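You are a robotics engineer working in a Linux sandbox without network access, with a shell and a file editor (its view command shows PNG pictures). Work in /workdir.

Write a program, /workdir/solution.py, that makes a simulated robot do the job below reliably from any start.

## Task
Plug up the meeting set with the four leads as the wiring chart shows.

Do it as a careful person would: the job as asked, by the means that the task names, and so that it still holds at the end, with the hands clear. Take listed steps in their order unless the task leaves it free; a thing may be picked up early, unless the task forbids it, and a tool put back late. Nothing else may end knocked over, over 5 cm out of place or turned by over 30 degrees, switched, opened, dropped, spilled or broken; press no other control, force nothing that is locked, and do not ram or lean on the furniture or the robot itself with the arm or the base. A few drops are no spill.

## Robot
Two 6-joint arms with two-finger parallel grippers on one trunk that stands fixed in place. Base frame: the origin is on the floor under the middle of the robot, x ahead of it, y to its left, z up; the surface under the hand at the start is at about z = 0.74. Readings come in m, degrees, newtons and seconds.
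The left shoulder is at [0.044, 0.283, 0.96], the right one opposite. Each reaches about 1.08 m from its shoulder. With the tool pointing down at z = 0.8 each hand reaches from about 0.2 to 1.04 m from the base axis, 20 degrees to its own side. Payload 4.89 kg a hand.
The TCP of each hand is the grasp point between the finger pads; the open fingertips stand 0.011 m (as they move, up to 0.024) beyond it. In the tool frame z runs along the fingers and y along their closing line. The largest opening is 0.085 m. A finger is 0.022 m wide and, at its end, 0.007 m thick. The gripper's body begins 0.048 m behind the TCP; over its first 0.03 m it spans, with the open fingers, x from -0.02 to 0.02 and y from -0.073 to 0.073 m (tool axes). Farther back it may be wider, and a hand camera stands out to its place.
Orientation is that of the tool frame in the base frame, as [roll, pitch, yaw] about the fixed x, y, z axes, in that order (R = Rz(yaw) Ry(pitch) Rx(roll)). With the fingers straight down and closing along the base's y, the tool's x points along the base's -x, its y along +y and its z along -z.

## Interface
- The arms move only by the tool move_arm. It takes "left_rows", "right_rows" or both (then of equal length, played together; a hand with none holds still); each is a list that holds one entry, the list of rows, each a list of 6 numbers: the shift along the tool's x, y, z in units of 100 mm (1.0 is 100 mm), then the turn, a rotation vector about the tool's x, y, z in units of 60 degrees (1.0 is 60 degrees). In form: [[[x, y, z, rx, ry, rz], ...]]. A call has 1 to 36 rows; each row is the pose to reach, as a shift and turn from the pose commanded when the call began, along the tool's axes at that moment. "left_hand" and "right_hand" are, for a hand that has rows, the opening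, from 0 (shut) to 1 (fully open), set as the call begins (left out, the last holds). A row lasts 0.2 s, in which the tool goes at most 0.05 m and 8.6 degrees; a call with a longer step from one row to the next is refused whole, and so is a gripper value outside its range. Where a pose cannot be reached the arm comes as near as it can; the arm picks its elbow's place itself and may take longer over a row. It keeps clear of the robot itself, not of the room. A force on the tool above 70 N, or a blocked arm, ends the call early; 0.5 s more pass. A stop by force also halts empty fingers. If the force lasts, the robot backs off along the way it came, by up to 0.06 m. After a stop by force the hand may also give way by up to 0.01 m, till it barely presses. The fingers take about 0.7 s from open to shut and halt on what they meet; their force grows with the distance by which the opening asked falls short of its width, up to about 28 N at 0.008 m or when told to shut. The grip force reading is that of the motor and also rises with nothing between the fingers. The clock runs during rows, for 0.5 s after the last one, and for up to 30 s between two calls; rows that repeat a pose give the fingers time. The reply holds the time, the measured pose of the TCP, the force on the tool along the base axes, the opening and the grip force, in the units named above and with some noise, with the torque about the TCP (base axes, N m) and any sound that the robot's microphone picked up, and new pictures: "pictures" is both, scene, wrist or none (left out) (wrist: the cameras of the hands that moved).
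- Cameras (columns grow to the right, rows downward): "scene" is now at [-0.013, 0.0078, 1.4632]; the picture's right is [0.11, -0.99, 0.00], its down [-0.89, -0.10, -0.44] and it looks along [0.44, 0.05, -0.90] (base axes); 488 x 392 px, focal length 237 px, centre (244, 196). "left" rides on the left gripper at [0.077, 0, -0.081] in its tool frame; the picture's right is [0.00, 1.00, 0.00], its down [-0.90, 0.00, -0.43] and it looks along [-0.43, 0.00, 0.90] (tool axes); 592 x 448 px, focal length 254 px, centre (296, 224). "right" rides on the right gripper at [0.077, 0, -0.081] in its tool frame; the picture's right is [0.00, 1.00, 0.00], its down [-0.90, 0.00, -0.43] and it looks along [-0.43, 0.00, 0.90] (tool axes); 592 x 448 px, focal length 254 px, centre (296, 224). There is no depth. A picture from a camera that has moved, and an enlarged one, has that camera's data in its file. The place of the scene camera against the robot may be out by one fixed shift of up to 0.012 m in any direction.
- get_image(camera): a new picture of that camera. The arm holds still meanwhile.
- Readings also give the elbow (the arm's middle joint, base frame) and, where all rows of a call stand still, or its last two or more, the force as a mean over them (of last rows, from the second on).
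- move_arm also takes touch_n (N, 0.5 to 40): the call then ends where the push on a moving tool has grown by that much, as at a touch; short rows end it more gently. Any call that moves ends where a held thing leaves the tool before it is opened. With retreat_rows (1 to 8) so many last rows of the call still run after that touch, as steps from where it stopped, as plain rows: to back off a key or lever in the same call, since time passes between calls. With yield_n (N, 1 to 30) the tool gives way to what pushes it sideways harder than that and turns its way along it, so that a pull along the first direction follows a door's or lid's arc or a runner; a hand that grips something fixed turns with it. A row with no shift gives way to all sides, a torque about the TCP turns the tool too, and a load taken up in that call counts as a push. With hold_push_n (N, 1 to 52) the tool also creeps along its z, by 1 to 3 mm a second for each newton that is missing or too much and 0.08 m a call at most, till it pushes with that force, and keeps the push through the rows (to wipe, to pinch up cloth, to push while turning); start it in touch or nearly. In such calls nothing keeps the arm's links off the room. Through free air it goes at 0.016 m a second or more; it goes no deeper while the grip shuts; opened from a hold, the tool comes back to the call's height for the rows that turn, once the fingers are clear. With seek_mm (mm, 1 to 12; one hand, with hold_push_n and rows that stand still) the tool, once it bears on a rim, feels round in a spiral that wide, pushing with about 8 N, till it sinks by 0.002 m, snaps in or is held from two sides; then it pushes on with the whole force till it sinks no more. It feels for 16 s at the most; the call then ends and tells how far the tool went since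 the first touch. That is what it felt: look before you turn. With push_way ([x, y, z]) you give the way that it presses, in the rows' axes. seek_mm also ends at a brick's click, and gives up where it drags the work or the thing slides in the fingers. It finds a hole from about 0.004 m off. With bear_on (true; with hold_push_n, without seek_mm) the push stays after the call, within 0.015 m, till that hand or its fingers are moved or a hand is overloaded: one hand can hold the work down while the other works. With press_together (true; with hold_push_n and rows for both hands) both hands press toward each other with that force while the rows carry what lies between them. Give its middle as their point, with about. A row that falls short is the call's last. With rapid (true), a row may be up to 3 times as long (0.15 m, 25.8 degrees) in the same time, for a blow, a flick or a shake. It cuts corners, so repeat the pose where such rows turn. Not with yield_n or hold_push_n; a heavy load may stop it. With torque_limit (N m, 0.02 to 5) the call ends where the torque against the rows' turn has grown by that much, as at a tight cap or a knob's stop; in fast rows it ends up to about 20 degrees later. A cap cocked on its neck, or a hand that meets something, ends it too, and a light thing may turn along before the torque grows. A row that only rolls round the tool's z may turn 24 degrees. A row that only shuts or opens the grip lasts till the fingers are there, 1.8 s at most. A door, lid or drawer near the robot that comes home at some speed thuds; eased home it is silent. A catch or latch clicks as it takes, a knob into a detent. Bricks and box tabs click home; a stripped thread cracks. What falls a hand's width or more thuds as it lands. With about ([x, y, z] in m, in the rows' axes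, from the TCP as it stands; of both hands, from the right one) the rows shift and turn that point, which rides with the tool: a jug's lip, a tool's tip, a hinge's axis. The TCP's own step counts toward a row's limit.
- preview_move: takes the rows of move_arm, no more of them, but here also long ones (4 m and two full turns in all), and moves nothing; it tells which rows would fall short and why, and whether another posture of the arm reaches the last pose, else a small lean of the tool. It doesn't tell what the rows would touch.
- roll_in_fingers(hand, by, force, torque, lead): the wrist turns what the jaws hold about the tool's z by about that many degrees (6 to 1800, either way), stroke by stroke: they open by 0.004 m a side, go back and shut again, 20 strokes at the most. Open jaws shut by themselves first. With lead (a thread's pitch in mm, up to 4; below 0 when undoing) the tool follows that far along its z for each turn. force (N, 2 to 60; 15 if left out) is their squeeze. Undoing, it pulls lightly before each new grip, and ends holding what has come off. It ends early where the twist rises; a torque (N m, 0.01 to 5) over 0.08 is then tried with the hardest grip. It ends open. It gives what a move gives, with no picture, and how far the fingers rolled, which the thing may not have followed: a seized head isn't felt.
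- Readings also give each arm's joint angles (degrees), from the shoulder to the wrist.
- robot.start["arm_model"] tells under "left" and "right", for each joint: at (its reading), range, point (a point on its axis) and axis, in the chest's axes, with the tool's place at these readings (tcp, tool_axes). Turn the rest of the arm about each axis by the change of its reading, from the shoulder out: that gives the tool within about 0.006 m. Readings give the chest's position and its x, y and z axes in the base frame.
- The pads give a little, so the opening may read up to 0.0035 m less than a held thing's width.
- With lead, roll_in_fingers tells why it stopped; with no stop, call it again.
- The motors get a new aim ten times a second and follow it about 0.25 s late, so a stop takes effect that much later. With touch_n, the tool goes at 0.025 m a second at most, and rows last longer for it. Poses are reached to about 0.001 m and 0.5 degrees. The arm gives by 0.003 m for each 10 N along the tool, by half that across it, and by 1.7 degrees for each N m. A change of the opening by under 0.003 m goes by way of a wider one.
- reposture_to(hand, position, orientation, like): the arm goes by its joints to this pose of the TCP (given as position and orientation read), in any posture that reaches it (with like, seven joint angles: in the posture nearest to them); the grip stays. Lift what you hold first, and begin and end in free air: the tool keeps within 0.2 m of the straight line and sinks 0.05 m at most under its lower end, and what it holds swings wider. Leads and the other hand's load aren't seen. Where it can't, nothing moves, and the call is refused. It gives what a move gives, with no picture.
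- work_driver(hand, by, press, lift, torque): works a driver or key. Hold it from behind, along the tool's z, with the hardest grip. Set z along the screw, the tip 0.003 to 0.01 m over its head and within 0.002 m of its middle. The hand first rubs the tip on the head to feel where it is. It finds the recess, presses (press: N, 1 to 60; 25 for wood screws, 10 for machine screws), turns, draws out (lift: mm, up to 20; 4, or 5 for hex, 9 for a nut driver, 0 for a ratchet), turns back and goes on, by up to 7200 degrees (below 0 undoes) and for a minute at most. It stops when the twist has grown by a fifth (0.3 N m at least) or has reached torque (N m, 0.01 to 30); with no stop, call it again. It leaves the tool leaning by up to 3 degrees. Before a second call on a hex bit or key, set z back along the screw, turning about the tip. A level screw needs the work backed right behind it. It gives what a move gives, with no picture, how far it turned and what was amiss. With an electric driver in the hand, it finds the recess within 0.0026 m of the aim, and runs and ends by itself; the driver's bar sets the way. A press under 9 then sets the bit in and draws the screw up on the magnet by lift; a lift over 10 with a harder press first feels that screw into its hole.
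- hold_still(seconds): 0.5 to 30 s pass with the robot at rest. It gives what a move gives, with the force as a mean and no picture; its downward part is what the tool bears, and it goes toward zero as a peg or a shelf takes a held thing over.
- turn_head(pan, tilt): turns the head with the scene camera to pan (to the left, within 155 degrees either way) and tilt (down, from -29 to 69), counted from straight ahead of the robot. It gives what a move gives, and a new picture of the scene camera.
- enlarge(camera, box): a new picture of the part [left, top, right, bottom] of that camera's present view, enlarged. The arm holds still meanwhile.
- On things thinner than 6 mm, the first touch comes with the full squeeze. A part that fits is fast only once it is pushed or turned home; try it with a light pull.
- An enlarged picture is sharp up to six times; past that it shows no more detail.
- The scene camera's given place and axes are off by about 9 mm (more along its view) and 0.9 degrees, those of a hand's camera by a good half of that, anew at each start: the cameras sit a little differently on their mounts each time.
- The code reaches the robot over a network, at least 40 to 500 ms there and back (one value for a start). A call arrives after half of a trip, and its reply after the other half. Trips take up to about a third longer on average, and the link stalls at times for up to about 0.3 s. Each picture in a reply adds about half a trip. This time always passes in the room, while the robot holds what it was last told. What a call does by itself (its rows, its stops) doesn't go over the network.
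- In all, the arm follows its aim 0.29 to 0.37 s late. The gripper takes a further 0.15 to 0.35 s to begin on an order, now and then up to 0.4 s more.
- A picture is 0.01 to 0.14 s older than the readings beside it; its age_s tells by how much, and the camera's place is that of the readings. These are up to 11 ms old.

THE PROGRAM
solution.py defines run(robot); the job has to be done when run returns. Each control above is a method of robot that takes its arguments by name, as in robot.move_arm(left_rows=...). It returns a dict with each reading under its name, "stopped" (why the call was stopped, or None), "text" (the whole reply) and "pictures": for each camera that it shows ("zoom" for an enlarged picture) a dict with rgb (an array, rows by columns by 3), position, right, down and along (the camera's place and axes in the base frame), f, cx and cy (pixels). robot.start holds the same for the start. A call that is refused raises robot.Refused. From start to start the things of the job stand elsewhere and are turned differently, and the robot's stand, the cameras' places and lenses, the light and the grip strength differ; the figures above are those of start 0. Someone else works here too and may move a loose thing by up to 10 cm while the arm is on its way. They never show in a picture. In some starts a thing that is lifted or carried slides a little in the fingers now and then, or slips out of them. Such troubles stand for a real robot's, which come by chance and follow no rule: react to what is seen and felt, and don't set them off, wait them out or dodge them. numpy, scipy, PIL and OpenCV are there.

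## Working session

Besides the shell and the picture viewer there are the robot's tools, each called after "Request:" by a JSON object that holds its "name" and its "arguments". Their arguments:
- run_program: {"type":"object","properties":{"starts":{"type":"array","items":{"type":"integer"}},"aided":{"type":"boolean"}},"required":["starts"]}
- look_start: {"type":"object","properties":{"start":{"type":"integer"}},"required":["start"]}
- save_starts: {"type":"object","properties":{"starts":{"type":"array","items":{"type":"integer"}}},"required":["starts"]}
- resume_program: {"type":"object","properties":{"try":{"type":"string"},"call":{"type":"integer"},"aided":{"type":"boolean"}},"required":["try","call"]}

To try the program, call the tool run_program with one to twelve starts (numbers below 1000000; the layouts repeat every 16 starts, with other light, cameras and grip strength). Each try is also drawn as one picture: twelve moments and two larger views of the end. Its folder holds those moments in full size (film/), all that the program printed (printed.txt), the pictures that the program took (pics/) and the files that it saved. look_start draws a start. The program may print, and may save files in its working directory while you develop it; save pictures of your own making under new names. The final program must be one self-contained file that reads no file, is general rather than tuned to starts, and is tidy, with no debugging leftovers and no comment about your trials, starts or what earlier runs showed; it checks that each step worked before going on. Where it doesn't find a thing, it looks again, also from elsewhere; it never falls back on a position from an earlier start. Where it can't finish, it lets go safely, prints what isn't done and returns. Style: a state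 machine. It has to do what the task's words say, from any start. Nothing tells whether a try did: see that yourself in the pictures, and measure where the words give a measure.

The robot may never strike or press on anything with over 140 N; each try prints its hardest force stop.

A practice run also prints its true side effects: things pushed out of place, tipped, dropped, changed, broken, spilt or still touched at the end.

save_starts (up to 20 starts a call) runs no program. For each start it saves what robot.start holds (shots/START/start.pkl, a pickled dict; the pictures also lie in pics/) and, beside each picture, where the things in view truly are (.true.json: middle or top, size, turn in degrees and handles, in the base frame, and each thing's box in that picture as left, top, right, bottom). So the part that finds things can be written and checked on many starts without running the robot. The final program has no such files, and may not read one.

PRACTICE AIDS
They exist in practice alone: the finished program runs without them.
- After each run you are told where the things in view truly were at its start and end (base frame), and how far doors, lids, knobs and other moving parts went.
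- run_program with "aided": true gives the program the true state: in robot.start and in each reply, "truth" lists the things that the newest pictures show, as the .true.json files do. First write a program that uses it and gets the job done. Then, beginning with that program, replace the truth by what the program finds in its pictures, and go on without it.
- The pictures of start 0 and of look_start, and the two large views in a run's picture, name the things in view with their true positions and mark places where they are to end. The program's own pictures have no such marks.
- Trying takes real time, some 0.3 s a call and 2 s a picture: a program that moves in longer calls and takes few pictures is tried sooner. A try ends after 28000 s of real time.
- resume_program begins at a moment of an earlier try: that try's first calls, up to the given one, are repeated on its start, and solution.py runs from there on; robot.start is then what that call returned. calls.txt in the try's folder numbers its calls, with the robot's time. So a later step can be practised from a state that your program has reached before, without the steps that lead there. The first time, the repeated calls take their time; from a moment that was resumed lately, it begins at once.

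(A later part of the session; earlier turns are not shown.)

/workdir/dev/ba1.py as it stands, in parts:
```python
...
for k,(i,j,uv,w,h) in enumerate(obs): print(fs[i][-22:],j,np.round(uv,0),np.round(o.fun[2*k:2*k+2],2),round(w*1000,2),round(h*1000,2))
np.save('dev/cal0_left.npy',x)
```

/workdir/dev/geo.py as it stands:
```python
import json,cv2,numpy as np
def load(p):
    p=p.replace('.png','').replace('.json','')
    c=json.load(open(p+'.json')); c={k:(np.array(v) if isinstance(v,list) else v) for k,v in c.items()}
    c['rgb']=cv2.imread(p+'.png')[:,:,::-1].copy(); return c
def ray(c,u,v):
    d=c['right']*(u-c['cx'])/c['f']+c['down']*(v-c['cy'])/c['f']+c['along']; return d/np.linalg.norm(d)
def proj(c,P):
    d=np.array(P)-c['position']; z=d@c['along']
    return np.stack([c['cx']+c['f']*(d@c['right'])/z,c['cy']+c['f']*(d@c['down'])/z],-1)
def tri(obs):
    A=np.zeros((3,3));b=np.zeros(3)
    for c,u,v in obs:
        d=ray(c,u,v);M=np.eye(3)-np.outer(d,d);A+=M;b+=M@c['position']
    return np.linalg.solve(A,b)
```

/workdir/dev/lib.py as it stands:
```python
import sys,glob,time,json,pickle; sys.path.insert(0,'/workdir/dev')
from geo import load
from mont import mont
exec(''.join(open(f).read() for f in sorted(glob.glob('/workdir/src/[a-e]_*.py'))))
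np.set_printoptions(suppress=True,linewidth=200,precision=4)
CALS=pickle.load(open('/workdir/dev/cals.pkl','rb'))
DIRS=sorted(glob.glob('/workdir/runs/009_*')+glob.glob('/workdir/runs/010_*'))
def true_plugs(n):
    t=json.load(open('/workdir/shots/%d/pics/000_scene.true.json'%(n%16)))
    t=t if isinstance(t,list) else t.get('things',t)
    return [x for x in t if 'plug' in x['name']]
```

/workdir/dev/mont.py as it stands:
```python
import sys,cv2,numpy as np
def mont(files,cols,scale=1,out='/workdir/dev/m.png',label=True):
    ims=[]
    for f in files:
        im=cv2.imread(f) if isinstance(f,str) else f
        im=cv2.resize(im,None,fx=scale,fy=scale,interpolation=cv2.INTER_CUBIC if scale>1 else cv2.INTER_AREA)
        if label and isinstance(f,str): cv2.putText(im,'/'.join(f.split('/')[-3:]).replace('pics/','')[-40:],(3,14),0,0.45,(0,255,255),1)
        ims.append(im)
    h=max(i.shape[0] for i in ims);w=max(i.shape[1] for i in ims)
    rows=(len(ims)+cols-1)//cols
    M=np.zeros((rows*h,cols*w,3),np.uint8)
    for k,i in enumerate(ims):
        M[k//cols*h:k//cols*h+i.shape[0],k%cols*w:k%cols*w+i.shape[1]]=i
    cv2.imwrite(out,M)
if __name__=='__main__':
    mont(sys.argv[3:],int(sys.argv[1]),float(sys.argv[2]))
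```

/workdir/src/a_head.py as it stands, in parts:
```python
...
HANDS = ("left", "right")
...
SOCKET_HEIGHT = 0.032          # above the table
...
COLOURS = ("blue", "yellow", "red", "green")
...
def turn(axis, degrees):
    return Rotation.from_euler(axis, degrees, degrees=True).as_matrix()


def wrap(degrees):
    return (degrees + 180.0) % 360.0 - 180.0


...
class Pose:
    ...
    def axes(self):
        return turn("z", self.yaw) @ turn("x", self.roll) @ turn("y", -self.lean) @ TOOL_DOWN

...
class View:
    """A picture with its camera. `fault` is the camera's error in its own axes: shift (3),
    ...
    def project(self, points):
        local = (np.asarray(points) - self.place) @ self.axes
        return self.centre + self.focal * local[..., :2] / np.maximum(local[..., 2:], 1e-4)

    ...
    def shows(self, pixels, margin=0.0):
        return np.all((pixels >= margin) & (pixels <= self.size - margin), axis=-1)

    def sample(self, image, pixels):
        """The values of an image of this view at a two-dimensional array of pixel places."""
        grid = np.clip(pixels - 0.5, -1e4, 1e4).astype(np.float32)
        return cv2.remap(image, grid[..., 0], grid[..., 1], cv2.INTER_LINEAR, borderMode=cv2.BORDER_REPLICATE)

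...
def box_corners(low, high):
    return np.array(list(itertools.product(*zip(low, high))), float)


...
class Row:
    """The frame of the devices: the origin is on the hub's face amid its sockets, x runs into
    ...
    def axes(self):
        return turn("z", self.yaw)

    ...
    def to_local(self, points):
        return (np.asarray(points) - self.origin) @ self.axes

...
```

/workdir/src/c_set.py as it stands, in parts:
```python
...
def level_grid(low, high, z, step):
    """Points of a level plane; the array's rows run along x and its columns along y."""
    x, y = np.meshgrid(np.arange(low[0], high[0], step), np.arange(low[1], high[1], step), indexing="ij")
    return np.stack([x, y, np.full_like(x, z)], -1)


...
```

```bash
cd /workdir && cat > src/d_plugs.py <<'E'
# ---------------------------------------------------------------- seeing the leads

BODY_LENGTH = 0.030
BODY_ROUNDING = 0.002
BOOT_LENGTH = 0.010
CABLE_LENGTH = 0.33
# Width and height of a plug's coloured body, and the length of its metal tip.
PLUG_SIZES = {"blue": (0.015, 0.013, 0.013), "yellow": (0.017, 0.011, 0.009),
              "red": (0.017, 0.011, 0.009), "green": (0.021, 0.012, 0.009)}


@dataclass(frozen=True)
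class Plug:
    """A plug: the middle of its body, and its axes (to the tip, across the broad side, up)."""
    colour: str
    place: np.ndarray
    axes: np.ndarray

    @property
    def half(self):
        return np.array([BODY_LENGTH, *PLUG_SIZES[self.colour][:2]]) / 2

    @property
    def width(self):
        return PLUG_SIZES[self.colour][0]

    @property
    def nose(self):
        """From the middle of the body to the end of the tip."""
        return BODY_LENGTH / 2 + PLUG_SIZES[self.colour][2]

    @property
    def angles(self):
        """Heading, dip of the tip, and roll."""
        yaw, dip, roll = Rotation.from_matrix(self.axes).as_euler("ZYX", degrees=True)
        return np.array([yaw, dip, wrap(2 * roll) / 2])

    def to_base(self, local):
        return self.place + np.asarray(local, float) @ self.axes.T

    def along(self, distance):
        return self.place + distance * self.axes[:, 0]

    def changed(self, by):
        """Shifted and turned (in radians) in its own axes."""
        return Plug(self.colour, self.to_base(by[:3]), self.axes @ Rotation.from_rotvec(by[3:]).as_matrix())

    def change_to(self, other):
        return np.concatenate([(other.place - self.place) @ self.axes,
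                               Rotation.from_matrix(self.axes.T @ other.axes).as_rotvec()])

    def carried(self, start, end):
        """Where it is once the tool that holds it has gone from one pose to another."""
        swing = end.axes @ start.axes.T
        return Plug(self.colour, end.place + swing @ (self.place - start.place), swing @ self.axes)

    def surroundings(self, reach):
        return self.place + box_corners(-np.full(3, reach), np.full(3, reach))


def tint_of(view, colour):
    """How much each pixel has a lead's colour: about 1 on the lead and 0 on grey things."""
    rgb = cv2.GaussianBlur(view.rgb.astype(np.float32), (0, 0), 0.7)
    pale = rgb.min(2)
    r, g, b = np.moveaxis(rgb / (np.median(rgb[pale >= np.percentile(pale, 70)], 0) + 1.0), 2, 0)
    excess = {"blue": np.minimum(b - g, b - r) / 0.42,
              "yellow": (np.minimum(r, g) - b - 0.7 * np.maximum(g - r, 0)) / 0.54,
              "red": np.minimum(r - g, r - b) / 0.54,
              "green": np.minimum(g - r, 1.4 * (g - b)) / 0.48}[colour]
    return np.clip(excess / (np.maximum(np.maximum(r, g), b) + 0.1), 0.0, 1.0).astype(np.float32)


def distance_to_segment(points, start, end):
    span = end - start
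    share = np.clip((points - start) @ span / max(span @ span, 1e-12), 0.0, 1.0)
    return np.linalg.norm(points - start - share[..., None] * span, axis=-1)


def outline_of(plug, view):
    """Points of a plug's body, in its own axes, that make its outline in a view, and for each
    the picture's step for a metre outward. The part where the cable leaves is left out."""
    corners = box_corners(BODY_ROUNDING - plug.half, plug.half - BODY_ROUNDING)
    hull = corners[cv2.convexHull(view.project(plug.to_base(corners)).astype(np.float32), returnPoints=False)[:, 0]]
    eye = (view.place - plug.place) @ plug.axes
    points, outward = [], []
    for start, end in zip(hull, np.roll(hull, -1, 0)):
        normal = np.cross(start - eye, end - eye)
        seen_length = np.linalg.norm(normal) / np.linalg.norm(eye)
        normal *= np.sign(normal @ start) / np.linalg.norm(normal)
        count = int(seen_length / 0.001)
        for share in (np.arange(count) + 0.5) / max(count, 1):
            points.append(start + share * (end - start) + BODY_ROUNDING * normal)
            outward.append(normal)
    points, outward = np.array(points), np.array(outward)
    pixels = view.project(plug.to_base(points))
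    steps = (view.project(plug.to_base(points + 0.001 * outward)) - pixels) / 0.001
    tail = view.project([plug.along(-BODY_LENGTH / 2), plug.along(-BODY_LENGTH / 2 - 0.02)])
    free = distance_to_segment(pixels, *tail) > 0.0052 * np.linalg.norm(steps, axis=1)
    return points[free], steps[free]


def edges_of(plug, view, tint, reach):
    """The outline's points at which the colour ends within `reach`, their outward steps, the
    pixels where it ends, and the number of points tried."""
    points, steps = outline_of(plug, view)
    pixels = view.project(plug.to_base(points))
    offsets = np.linspace(-reach, reach, 41)
    profiles = view.sample(tint, pixels[:, None] + offsets[:, None] * steps[:, None])
    level = np.maximum(0.5 * profiles.max(1, keepdims=True), 0.25)
    falls = (profiles[:, :-1] >= level) & (profiles[:, 1:] < level)
    nearest = np.where(falls, np.abs(offsets[:-1]), np.inf).argmin(1)
    each = np.arange(len(points))
    found = falls[each, nearest] & view.shows(pixels, 3)
    inner, outer = profiles[each, nearest], profiles[each, nearest + 1]
    offset = offsets[nearest] + (offsets[1] - offsets[0]) * (inner - level[:, 0]) / np.maximum(inner - outer, 1e-6)
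    return points[found], steps[found], (pixels + offset[:, None] * steps)[found], len(points)


def fit_plug(views, guess, spread, reaches=(0.005, 0.004, 0.003, 0.002, 0.0015), start=None):
    """The pose at which a plug's outline lies on its colour's edge in all these views, and the
    least share of outline that does so in a view. `spread` tells how far it may be from the
    guess: three shifts and three turns in its own axes."""
    spread = np.concatenate([spread[:3], np.radians(spread[3:])])
    tints = [tint_of(view, guess.colour) for view in views]
    plug = start or guess

    def gaps(trial, view, points, steps, pixels, _):
        return np.sum((view.project(trial.to_base(points)) - pixels) * steps, 1) / np.sum(steps ** 2, 1)

    for reach in reaches:
        edges = [edges_of(plug, view, tint, reach) for view, tint in zip(views, tints)]

        def misses(change):
            trial = guess.changed(change)
            off = np.concatenate([gaps(trial, view, *edge) for view, edge in zip(views, edges)]) / (reach / 5)
            return np.concatenate([np.sign(off) * np.sqrt(np.log1p(off ** 2)), change / spread])

        plug = guess.changed(least_squares(misses, guess.change_to(plug), x_scale=spread, max_nfev=8).x)
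    shares = [np.sum(np.abs(gaps(plug, view, *edge)) < 0.0007) / edge[3] for view, edge in zip(views, edges)]
    return plug, min(shares)


class TableMap:
    """The leads' colours on the table before the devices, seen from above in the row's frame."""
    STEP = 0.001
    LOW, HIGH = np.array([-0.42, -0.46]), np.array([0.02, 0.44])

    def __init__(self, views, row):
        self.row = row
        self.points = row.to_base(level_grid(self.LOW, self.HIGH, 0.007 - SOCKET_HEIGHT, self.STEP))
        self.tints = {colour: np.zeros(self.points.shape[:2], np.float32) for colour in COLOURS}
        best = np.zeros(self.points.shape[:2])
        for view in views:
            pixels = view.project(self.points)
            margin = np.minimum(pixels, view.size - pixels).min(-1)
            for colour, tint in self.tints.items():
                tint[margin > best] = view.sample(tint_of(view, colour), pixels)[margin > best]
            best = np.maximum(best, margin)

    def at(self, image, points):
        cells = (self.row.to_local(points)[..., :2] - self.LOW) / self.STEP
        return ndimage.map_coordinates(image, np.moveaxis(cells, -1, 0), order=1, mode="constant")

    def plugs(self, colour):
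        """What looks like a plug of this colour, the likeliest first."""
        tint = self.tints[colour]
        width = PLUG_SIZES[colour][0]
        thick = cv2.distanceTransform((tint > 0.45).astype(np.uint8), cv2.DIST_L2, 5) * self.STEP
        labels, count = ndimage.label(thick > 0.0046)
        broad = cv2.dilate((thick > 0.017).astype(np.uint8), np.ones((61, 61), np.uint8)) > 0
        grid = lambda along, across: np.array(list(itertools.product(along, across, [0.0])))
        body = grid(np.linspace(-0.013, 0.013, 7), np.linspace(0.002 - width / 2, width / 2 - 0.002, 4))
        boot = grid(np.linspace(-0.028, -0.020, 4), [-0.001, 0.001])
        beside = grid(np.linspace(-0.012, 0.012, 5), [-0.005 - width / 2, 0.005 + width / 2])
        shoulders = grid([-0.021, -0.024], [-0.008, 0.008])
        ahead = grid([0.020, 0.023, 0.026], [-0.005, 0.0, 0.005])
        yaws = np.arange(0.0, 360.0, 7.5)
        turns = np.array([turn("z", yaw) for yaw in yaws])
        found = []
        for label in range(1, count + 1):
            core = (labels == label) & ~broad
            if core.sum() < 12:
                continue
            middles = self.points[core][::max(2, core.sum() // 100)]
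            mean = lambda part: self.at(tint, middles[:, None, None] + np.einsum("yij,pj->ypi", turns, part)).mean(-1)
            score = mean(body) + 0.4 * mean(boot) - 0.6 * mean(beside) - 0.3 * mean(shoulders) - 0.5 * mean(ahead)
            for _ in range(2):
                i, k = np.unravel_index(score.argmax(), score.shape)
                if score[i, k] > 0.62:
                    place = np.array([*middles[i, :2], self.row.table + PLUG_SIZES[colour][1] / 2])
                    found.append((score[i, k], Plug(colour, place, turns[k])))
                score[np.linalg.norm(middles - middles[i], axis=1) < 0.016] = 0.0
        return [plug for _, plug in sorted(found, key=lambda item: -item[0])]


E
cat > dev/t_find.py <<'E'
from lib import *
ims=[]
for d in DIRS:
    n=int(d.split('start')[1]); t0=time.time()
    vs=[View(load(sorted(glob.glob(d+'/pics/*%s.png'%h))[-1]),CALS[d,h][0]) for h in HANDS]
    row=Row(*CALS[d,'left'][1:])
    tm=TableMap(vs,row); t1=time.time()
    s=''
    for c in COLOURS:
        ps=tm.plugs(c); s+=' %s%d'%(c[0],len(ps))
        for p in ps:
            v=min(vs,key=lambda v:np.linalg.norm(v.place-p.place))
            q,sh=fit_plug([v],p,np.array([.01,.01,.001,3,3,20]))
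            tp=min([x for x in true_plugs(n) if c in x['name']],key=lambda x:np.linalg.norm(x['centre']-p.place))
            mid=q.along((PLUG_SIZES[c][2]-0.010)/2)
            s+=' (%.0f,%.0f|%.1f,%.1f,%.0f,%.2f)'%(1000*np.linalg.norm(p.place-tp['centre']),wrap(p.angles[0]-tp['yaw']-90),*((mid-tp['centre'])@q.axes*1000)[:2],wrap(q.angles[0]-tp['yaw']-90),sh)
    print(n,s,'%.1f %.1f'%(t1-t0,time.time()-t1))
    im=np.zeros(tm.points.shape[:2]+(3,))
    for c,k in zip(COLOURS,[(255,80,0),(0,255,255),(0,0,255),(0,255,0)]): im+=tm.tints[c][...,None]*k
    ims.append(np.clip(im,0,255).astype(np.uint8)[::-1,::-1])
mont(ims,4,0.5)
E
cd dev && python3 t_find.py
```

```text
16  b4 (1,-5|1.2,-0.2,1,0.97) (1,2|1.6,-0.8,-2,0.99) (15,160|8.0,0.6,179,0.57) (16,-162|11.7,-1.6,-163,0.32) y3 (1,-3|-0.4,1.2,2,0.66) (1,4|-1.4,-0.8,0,0.90) (17,170|21.3,-0.3,170,0.42) r4 (1,-0|1.3,-0.2,-1,0.98) (1,-0|0.5,-0.0,0,1.00) (15,165|13.3,1.7,160,0.38) (16,172|9.0,1.0,164,0.37) g4 (2,0|1.3,-0.2,2,0.97) (1,1|0.6,-0.4,0,0.99) (16,-158|11.1,-1.4,-152,0.25) (15,-164|9.7,-0.8,-158,0.30) 0.5 1.6
17  b4 (2,-6|1.6,0.1,1,0.97) (2,2|2.2,-0.2,1,0.98) (15,159|6.2,0.3,179,0.63) (15,-164|17.7,-1.6,-165,0.55) y3 (2,-2|-0.0,1.2,4,0.68) (1,-2|-0.9,-0.4,-2,0.65) (15,164|13.6,2.2,162,0.46) r4 (2,-2|1.3,1.5,1,1.00) (3,-2|0.7,0.6,-2,1.00) (14,163|13.8,1.0,159,0.43) (14,163|11.5,0.8,161,0.42) g3 (2,2|0.9,2.4,-3,0.99) (2,2|1.0,-0.6,-0,1.00) (14,-164|8.0,0.7,-179,0.42) 0.5 1.5
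18  b4 (1,-1|1.2,-0.3,2,0.97) (1,-1|-0.3,1.5,-1,0.97) (15,164|9.3,0.8,177,0.55) (17,179|14.2,-3.5,-165,0.41) y4 (1,1|1.3,-0.2,-5,0.55) (5,1|2.0,-1.1,-3,0.57) (13,166|7.3,1.9,161,0.41) (15,-164|11.2,-2.7,-161,0.37) r2 (2,2|-0.2,0.9,1,1.00) (2,2|-1.2,1.3,-0,1.00) g3 (2,0|0.7,2.0,3,0.99) (2,0|-0.2,1.9,1,0.97) (16,166|8.8,-1.7,178,0.39) 0.4 1.5
19  b4 (2,-4|0.7,0.2,0,0.98) (1,-4|0.6,0.2,1,0.97) (15,169|13.4,-0.0,179,0.52) (17,169|11.9,1.8,161,0.35) y3 (1,-2|-0.6,0.9,3,0.90) (2,-2|-0.8,-0.8,-0,0.99) (15,-166|11.5,-1.8,-164,0.40) r4 (1,-4|-0.2,1.4,1,1.00) (1,-4|0.1,1.0,-0,1.00) (17,169|13.4,1.1,160,0.39) (16,169|14.8,0.6,162,0.34) g2 (1,0|-0.2,0.9,1,1.00) (1,0|0.5,1.6,1,0.97) 0.4 1.4
20  b4 (3,-0|1.3,-0.3,2,0.97) (3,-4|1.2,-1.3,1,0.97) (15,162|14.4,3.3,163,0.41) (15,164|17.1,2.9,166,0.52) y3 (1,0|0.3,0.2,0,0.91) (1,3|-0.4,-0.1,3,0.81) (15,158|10.4,2.7,159,0.36) r4 (2,1|-1.6,0.4,0,1.00) (2,2|-2.7,0.9,-1,0.93) (17,174|21.0,1.0,165,0.38) (17,167|15.2,1.1,161,0.40) g2 (1,-0|-1.5,1.9,-0,0.93) (1,-0|-2.5,2.3,-6,0.89) 0.5 1.4
21  b4 (2,-2|1.1,0.4,2,0.98) (3,6|1.4,0.7,-0,0.98) (15,163|17.5,2.8,163,0.50) (15,-167|17.3,-3.3,-164,0.45) y3 (1,-2|0.1,-0.4,-2,0.60) (2,-2|-1.2,-0.3,-2,0.84) (17,164|11.6,1.2,161,0.38) r4 (2,-0|0.3,-0.8,-0,0.99) (2,-0|-0.3,-0.6,1,1.00) (15,164|8.6,2.5,158,0.37) (16,172|9.5,2.3,162,0.35) g3 (3,0|1.7,-1.1,2,1.00) (1,0|1.4,-1.7,-2,0.99) (17,158|8.8,2.0,154,0.29) 0.5 1.6
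22  b4 (2,2|0.4,-0.3,-0,0.98) (1,-4|0.5,-0.5,-1,0.98) (17,160|12.9,3.0,158,0.39) (18,174|14.3,1.6,164,0.41) y3 (1,-1|-1.3,-1.0,-1,0.65) (2,0|-0.4,-1.0,-0,0.96) (15,166|9.3,0.5,164,0.35) r4 (2,0|-0.1,1.0,2,1.00) (1,0|0.9,0.1,-2,0.97) (14,172|13.6,1.4,162,0.41) (15,172|14.7,2.0,160,0.45) g2 (2,3|0.7,1.1,-1,0.99) (2,6|0.0,2.5,-4,0.91) 0.5 1.5
23  b4 (4,-5|0.0,-1.8,1,0.97) (1,2|1.9,-1.3,-2,0.97) (15,160|13.1,3.0,170,0.45) (16,168|12.1,1.7,158,0.40) y3 (1,0|-0.8,-1.4,-4,0.84) (1,0|-1.1,-1.2,-5,0.70) (16,-165|14.9,-2.6,-160,0.39) r4 (2,-4|1.1,-0.5,0,1.00) (2,-4|0.6,-0.0,1,1.00) (15,-162|14.3,-1.1,-160,0.38) (15,160|10.8,1.7,161,0.39) g3 (2,-3|1.4,0.2,-0,1.00) (2,4|1.5,0.4,1,1.00) (14,162|14.8,2.1,156,0.26) 0.4 1.6
24  b4 (3,1|0.2,0.9,1,1.00) (3,1|1.4,1.4,-1,0.97) (14,-164|8.1,-1.7,-179,0.59) (19,174|14.2,2.3,159,0.38) y2 (1,2|-0.8,0.2,-2,0.99) (1,2|-0.4,1.7,2,0.78) r4 (2,-1|-0.2,1.8,-0,0.97) (2,-1|-0.7,1.6,-0,1.00) (16,164|17.3,0.6,160,0.42) (18,164|14.5,-0.2,163,0.43) g2 (1,0|0.9,-1.6,4,0.99) (1,0|-0.1,-0.2,1,1.00) 0.5 1.4
25  b4 (1,4|0.2,-0.7,0,0.99) (1,4|1.3,-0.5,-0,0.97) (16,-168|13.7,-1.0,-163,0.40) (17,168|12.4,2.1,164,0.33) y3 (1,-3|0.8,-0.5,-2,0.85) (2,-3|-0.4,-1.0,-2,0.58) (16,-168|11.2,-2.0,-162,0.38) r4 (1,-0|0.3,-0.5,1,1.00) (2,-0|-0.0,-1.0,1,1.00) (15,164|10.7,3.0,163,0.39) (16,-166|12.1,-0.9,-161,0.42) g4 (1,-1|0.7,-0.6,-0,0.99) (3,-1|0.2,-0.6,-1,0.96) (14,-158|8.0,-1.8,-154,0.27) (17,164|15.3,0.7,-179,0.27) 0.5 1.9
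26  b4 (2,-4|0.8,-1.2,1,0.98) (2,-4|1.1,-0.3,1,0.98) (16,161|13.1,1.4,168,0.45) (17,168|15.1,3.4,162,0.38) y4 (1,-4|-1.3,-0.0,1,0.97) (2,-4|-1.4,-0.8,-0,0.96) (17,169|19.0,1.2,166,0.37) (16,169|14.2,2.5,161,0.39) r2 (2,-2|-1.7,-0.6,0,0.94) (2,-2|-2.2,0.2,-1,1.00) g3 (3,-1|0.6,0.6,1,0.99) (1,-1|0.2,1.6,1,1.00) (14,-166|6.7,-0.6,-180,0.45) 0.6 1.7
27  b4 (2,-2|-0.2,-0.1,1,0.97) (2,-3|0.7,0.0,2,0.98) (15,162|7.4,0.2,-180,0.67) (18,163|16.8,3.1,162,0.40) y3 (2,-4|-0.4,0.9,4,0.76) (1,4|-1.4,-0.9,-1,0.91) (15,161|12.8,2.6,162,0.40) r4 (3,4|1.0,0.1,-1,0.98) (3,4|1.0,0.2,-1,1.00) (13,176|11.4,0.4,162,0.42) (14,-160|7.8,-1.3,-157,0.35) g3 (2,2|-0.6,-0.2,-0,1.00) (2,-0|0.8,1.7,-5,0.93) (15,-164|10.9,-1.3,-155,0.34) 0.5 1.6
28  b4 (2,-2|1.4,-0.7,1,0.98) (1,-2|1.8,-0.4,1,0.95) (15,162|10.8,1.4,173,0.52) (15,162|13.5,1.8,169,0.47) y5 (1,-3|-0.2,0.2,0,0.99) (1,-2|-0.2,-1.2,0,0.58) (104,-10|-103.4,-27.5,-13,0.41) (17,162|13.5,2.1,158,0.37) (17,170|13.8,3.2,162,0.42) r4 (2,-1|-1.1,1.1,-0,0.98) (1,-3|-0.9,-0.2,-2,1.00) (15,162|13.6,1.7,161,0.43) (17,-173|16.9,-3.7,-162,0.46) g3 (1,-3|-0.5,0.9,1,0.95) (1,4|-0.1,0.9,1,1.00) (15,-160|12.5,-2.4,-156,0.30) 0.5 1.9
29  b4 (1,1|1.5,-0.5,0,0.98) (2,-6|1.2,-0.4,0,0.97) (16,158|14.5,2.6,161,0.38) (17,174|15.1,2.2,165,0.45) y2 (2,-3|0.4,-1.1,-1,0.87) (2,-3|1.6,-1.2,-0,0.58) r3 (0,0|-1.0,-0.1,-2,0.99) (1,2|-2.4,-0.4,0,1.00) (16,166|15.1,1.8,161,0.40) g3 (0,2|-1.6,0.0,2,0.85) (1,0|-0.8,-0.0,2,1.00) (17,-164|13.2,-1.7,-156,0.33) 0.5 1.6
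30  b4 (2,-4|-0.4,0.0,1,0.97) (1,-4|0.0,0.8,2,0.98) (17,160|17.7,3.1,161,0.38) (16,169|7.5,-0.0,176,0.56) y4 (2,2|-0.3,1.4,3,0.91) (1,-0|0.6,-0.8,-1,0.58) (17,166|16.1,2.7,158,0.36) (16,-166|15.0,-3.8,-159,0.40) r4 (2,-1|0.3,1.0,2,0.98) (1,-1|-0.5,-0.3,-1,1.00) (15,172|13.6,1.7,162,0.45) (15,-174|13.2,-2.1,-162,0.45) g2 (2,4|-0.1,1.8,-5,0.89) (1,4|-0.8,-0.2,-1,0.88) 0.5 1.9
31  b4 (2,0|1.8,1.0,1,0.97) (2,0|1.0,1.4,1,0.98) (15,165|15.4,1.1,163,0.39) (16,-180|12.5,0.0,169,0.44) y2 (2,1|-0.8,0.2,-0,0.91) (1,1|-1.5,-0.4,0,0.58) r3 (1,4|-0.2,-1.3,1,1.00) (2,-4|0.2,-0.4,1,1.00) (15,-162|12.6,-0.8,-161,0.42) g2 (1,2|-0.3,1.2,-1,0.97) (1,2|0.3,1.6,-4,0.99) 0.5 1.6
```

View /workdir/dev/m.png

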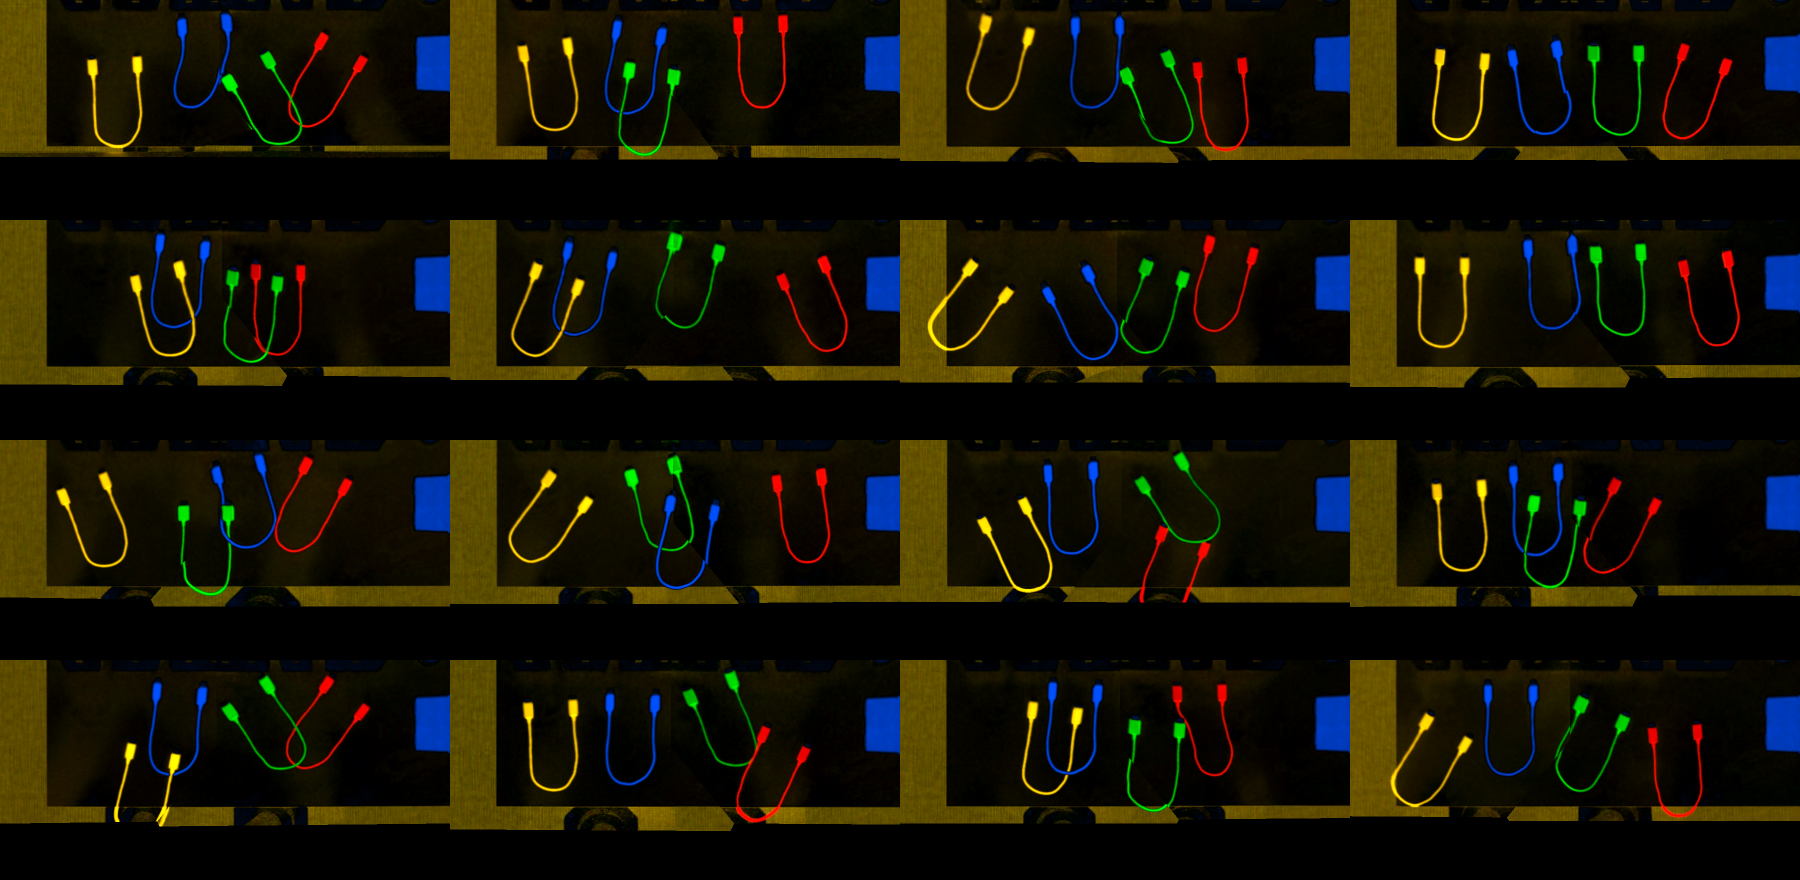

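```bash
cd /workdir && python3 - <<'E'
import re
s=open('src/d_plugs.py').read()
s=s.replace('''    excess = {"blue": np.minimum(b - g, b - r) / 0.42,
              "yellow": (np.minimum(r, g) - b - 0.7 * np.maximum(g - r, 0)) / 0.54,
''','''    excess = {"blue": np.minimum(b - g, b - r) / 0.42,
              "yellow": (np.minimum(r, g) - b - 0.7 * np.maximum(g - r, 0) - 0.09) / 0.46,
''')
s=s.replace('''                score[np.linalg.norm(middles - middles[i], axis=1) < 0.016] = 0.0
''','''                ends = middles[i] + np.outer([-0.025, 0.015], turns[k][:, 0])
                score[distance_to_segment(middles, *ends) < 0.011] = 0.0
''')
open('src/d_plugs.py','w').write(s)
E
ls runs/004_start0/pics | grep png | tr '\n' ' '; python3 dev/mont.py 4 0.75 $(ls runs/004_start0/pics/*.png | tail -n +4)
```

```text
000_left.png 000_right.png 000_scene.png 003_left.png 005_zoom.png 006_left.png 007_zoom.png 008_left.png 010_zoom.png 011_left.png 012_zoom.png 013_left.png 015_left.png 016_left.png 018_left.png 019_left.png 021_left.png 024_left.png 025_zoom.png 029_left.png 030_zoom.png 034_left.png 035_zoom.png 039_left.png 040_zoom.png 044_left.png 045_zoom.png 049_left.png 051_zoom.png 
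```

View /workdir/dev/m.png

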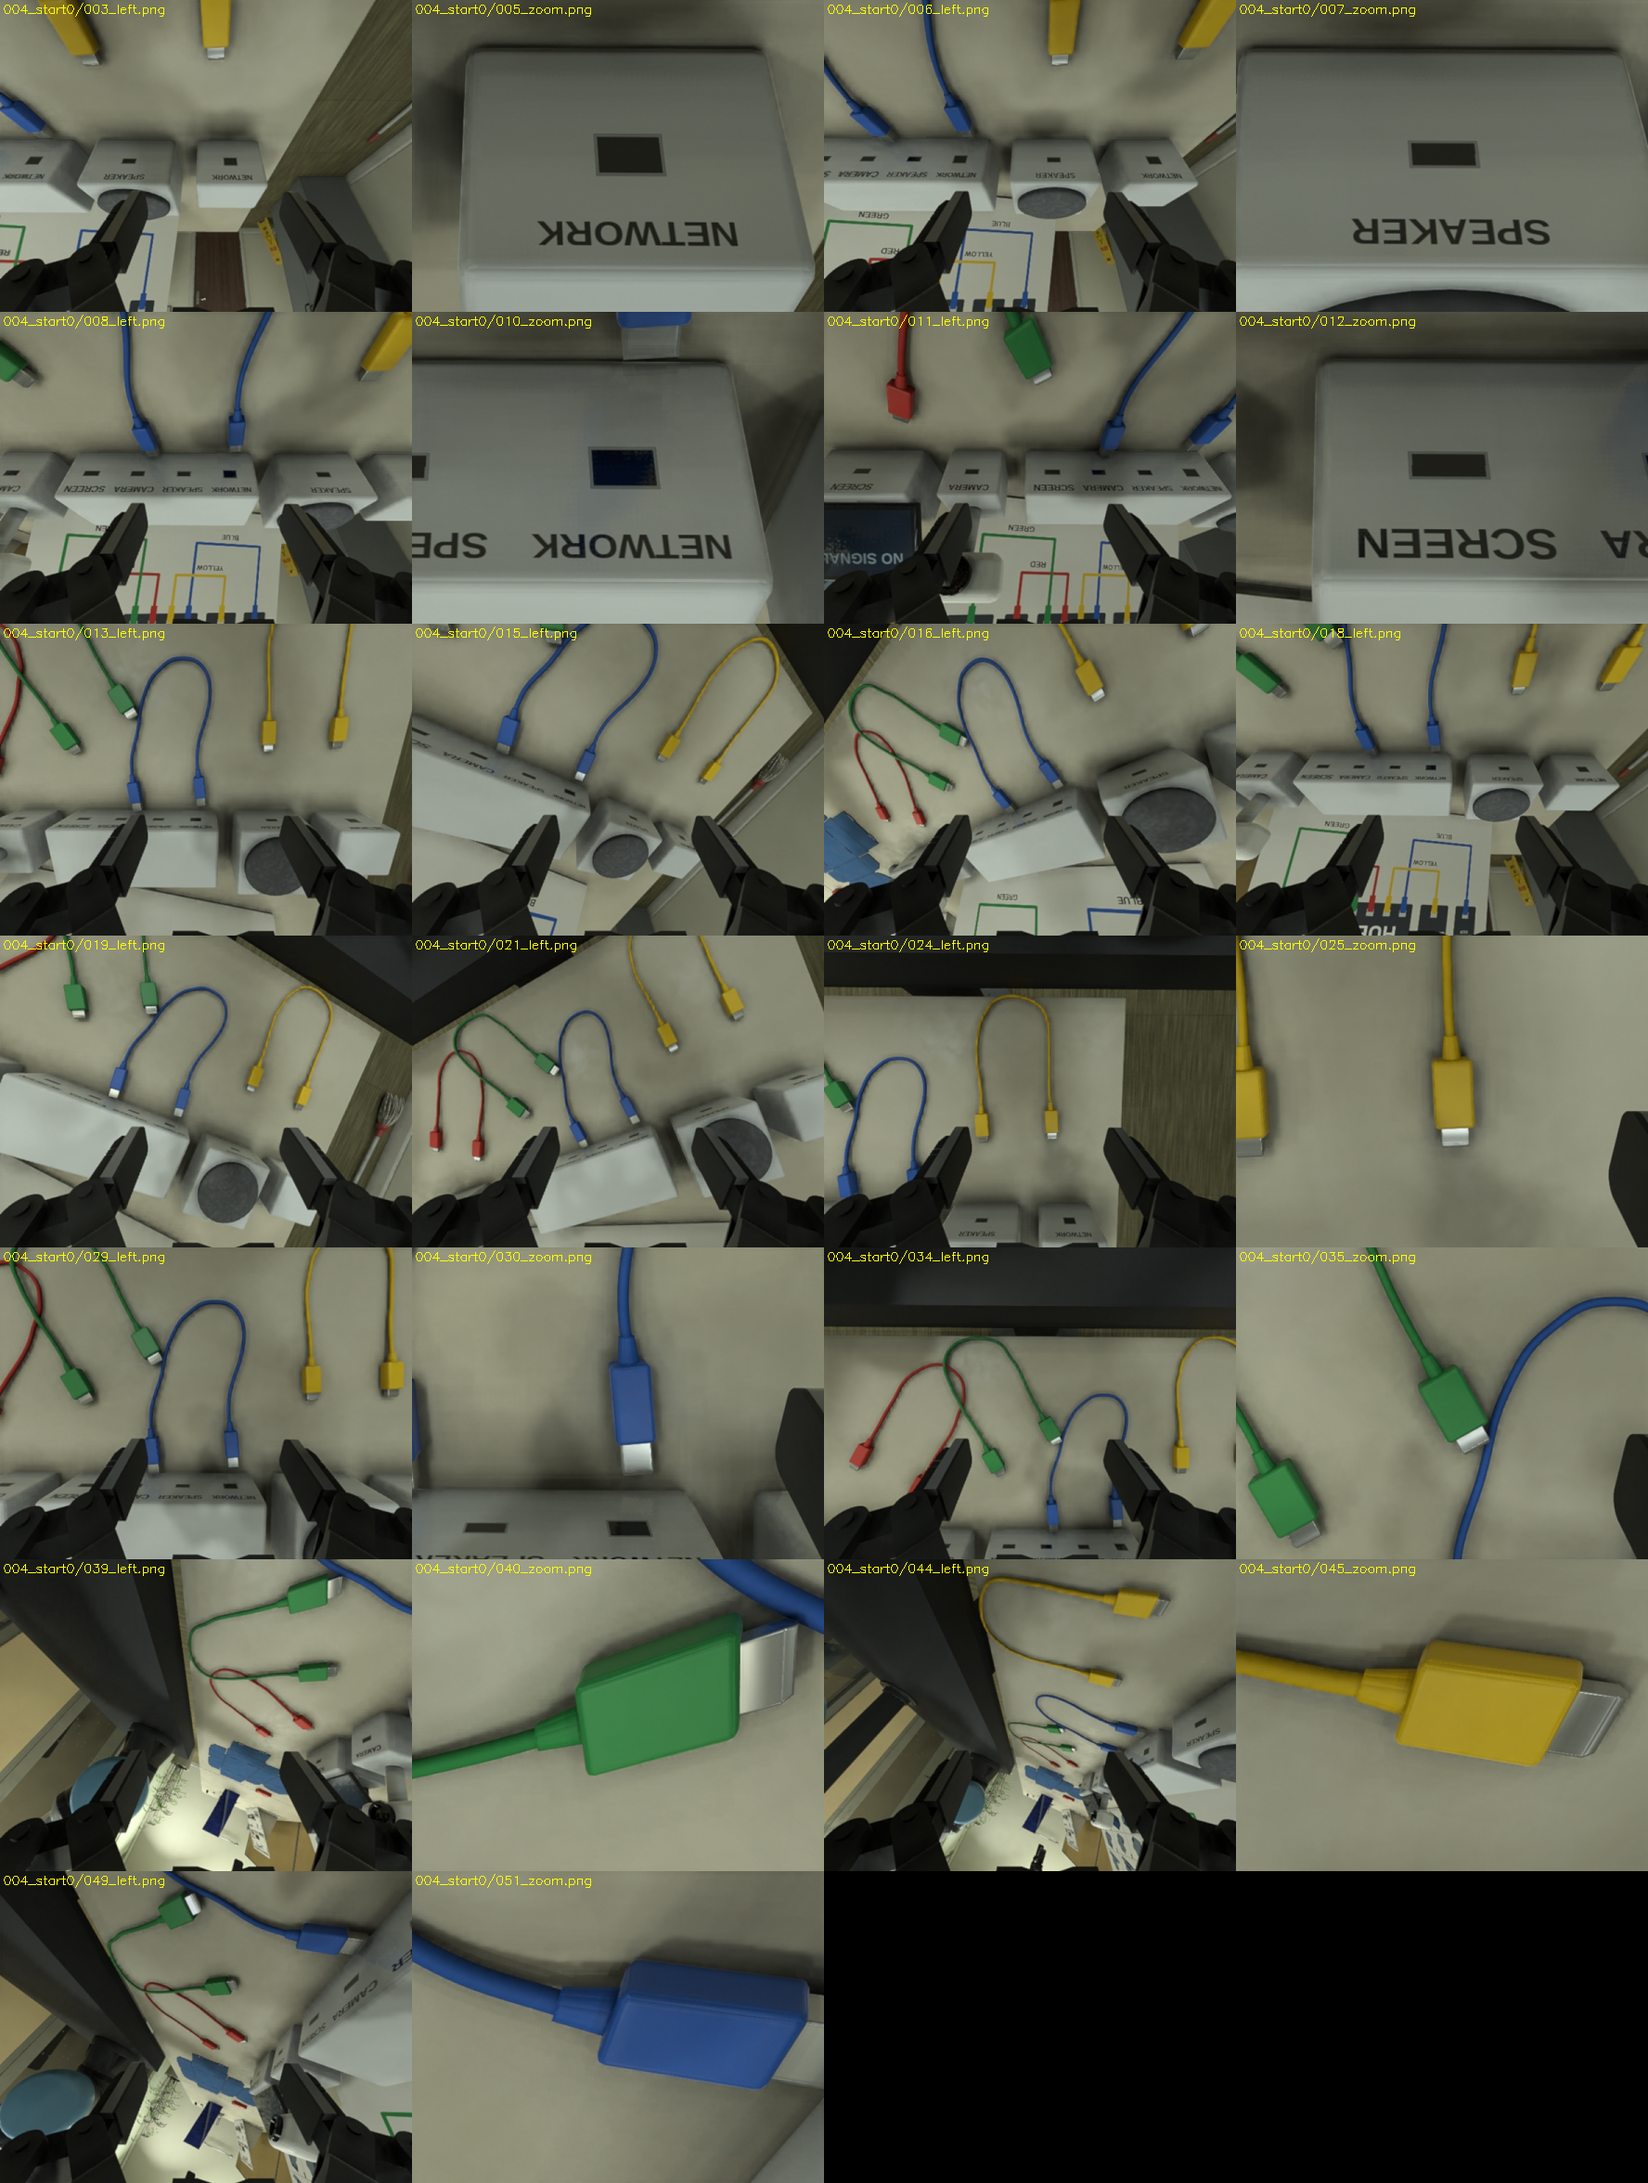

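```bash
cd /workdir && cat >> dev/lib.py <<'E'
def overlay(view,plug,scale=1):
    im=np.ascontiguousarray(view.rgb[:,:,::-1])
    if scale!=1: im=cv2.resize(im,None,fx=scale,fy=scale,interpolation=cv2.INTER_CUBIC)
    pts,_=outline_of(plug,view)
    for u,v in view.project(plug.to_base(pts))*scale: cv2.circle(im,(int(u),int(v)),1,(255,0,255),-1)
    u,v=view.project(plug.along(plug.nose))*scale; cv2.circle(im,(int(u),int(v)),3,(255,255,0),1)
    return im
E
cat > dev/t_dim.py <<'E'
from lib import *
import lib
F=np.load('cal0_left.npy')[:7]
V=lambda n,r='004':View(load('/workdir/runs/%s_start0/pics/%s'%(r,n)),F)
ims=[]
for c,ns,pl,yaw in (('yellow',('025_zoom','045_zoom'),[0.335,0.28,0.7455],3),('blue',('030_zoom','051_zoom'),[0.414,0.101,0.7465],5),('green',('035_zoom','040_zoom'),[0.302,0.006,0.746],30)):
    vs=[V(n) for n in ns]
    p=Plug(c,np.array(pl),turn('z',yaw))
    if np.linalg.norm(vs[0].project(p.place)-vs[0].size/2)>150: print('?')
    q,sh=fit_plug(vs,p,np.array([.01,.01,.005,10,10,20]))
    print(c,q.place,q.angles,sh)
    for r in (0.001,0.0015,0.002,0.0025):
        lib.BODY_ROUNDING=r
        q,sh=fit_plug(vs,q,np.array([.01,.01,.005,10,10,20]),reaches=(0.0015,0.001))
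        es=[edges_of(q,v,tint_of(v,c),0.001) for v in vs]
        def res(x):
            t=q.changed(x[:6]); out=[]
            for v,(pts,st,px,_) in zip(vs,es):
                P=pts+np.sign(pts)*x[6:9]*np.minimum(1,np.abs(pts)/(q.half-r))
                out.append(np.sum((v.project(t.to_base(P))-px)*st,1)/np.sum(st**2,1))
            return np.concatenate(out)*1e4
        f=least_squares(res,np.zeros(9),loss='soft_l1',x_scale=[1e-3]*3+[.02]*3+[1e-3]*3)
        print('  r',r,'size',(q.half+f.x[6:])*2000,'rms %.3f'%(np.sqrt(np.mean(f.fun**2))/10),q.changed(f.x[:6]).place,q.changed(f.x[:6]).angles)
    lib.BODY_ROUNDING=0.0015
    ims+=[overlay(v,q) for v in vs]
mont(ims,3,1)
E
cd dev && python3 t_dim.py
```

```text
yellow [0.3358 0.2793 0.745 ] [ 3.4941 -0.236   3.9532] 0.9848484848484849
  r 0.001 size [29.4676 16.6162 10.158 ] rms 0.095 [0.3359 0.2793 0.745 ] [3.4508 0.2366 1.353 ]
  r 0.0015 size [29.6778 16.7527 10.6052] rms 0.080 [0.3358 0.2793 0.745 ] [3.4744 0.1178 2.0704]
  r 0.002 size [29.7773 16.851  11.199 ] rms 0.064 [0.3358 0.2793 0.745 ] [3.468  0.1352 2.6716]
  r 0.0025 size [29.7901 16.9294 11.882 ] rms 0.059 [0.3358 0.2793 0.745 ] [3.4835 0.1623 3.2255]
blue [0.4146 0.1008 0.7443] [ 5.2648 -0.6553 -0.3684] 0.0
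  r 0.001 size [7.0387 3.6353 2.7483] rms 0.037 [0.3694 0.0777 0.9005] [ 4.9997 -6.0537  6.5261]
  r 0.0015 size [10.6878  5.5123  4.2158] rms 0.037 [0.3762 0.0812 0.8772] [ 4.9736 -5.6645  6.0314]
  r 0.002 size [14.3748  7.3557  5.4011] rms 0.033 [0.3829 0.0846 0.8539] [ 5.051  -4.5484  4.8916]
  r 0.0025 size [59.7852 30.447  24.3778] rms 0.026 [0.4751 0.1315 0.5377] [ 5.3331  0.4952 -0.6599]
green [0.3029 0.005  0.7443] [29.3164  2.3674 -3.3592] 0.9113924050632911
  r 0.001 size [29.3399 20.637  11.9943] rms 0.200 [0.3031 0.0051 0.7443] [29.5486  1.8636 -5.0671]
  r 0.0015 size [29.2349 20.644  13.05  ] rms 0.185 [0.3031 0.0051 0.7443] [29.4525  2.5542 -5.0685]
  r 0.002 size [29.0723 20.6764 14.0869] rms 0.202 [0.3031 0.0051 0.7442] [29.3884  3.0311 -4.9358]
  r 0.0025 size [28.9225 20.6411 15.1738] rms 0.225 [0.3031 0.0051 0.7442] [29.4083  3.5029 -5.1128]
```

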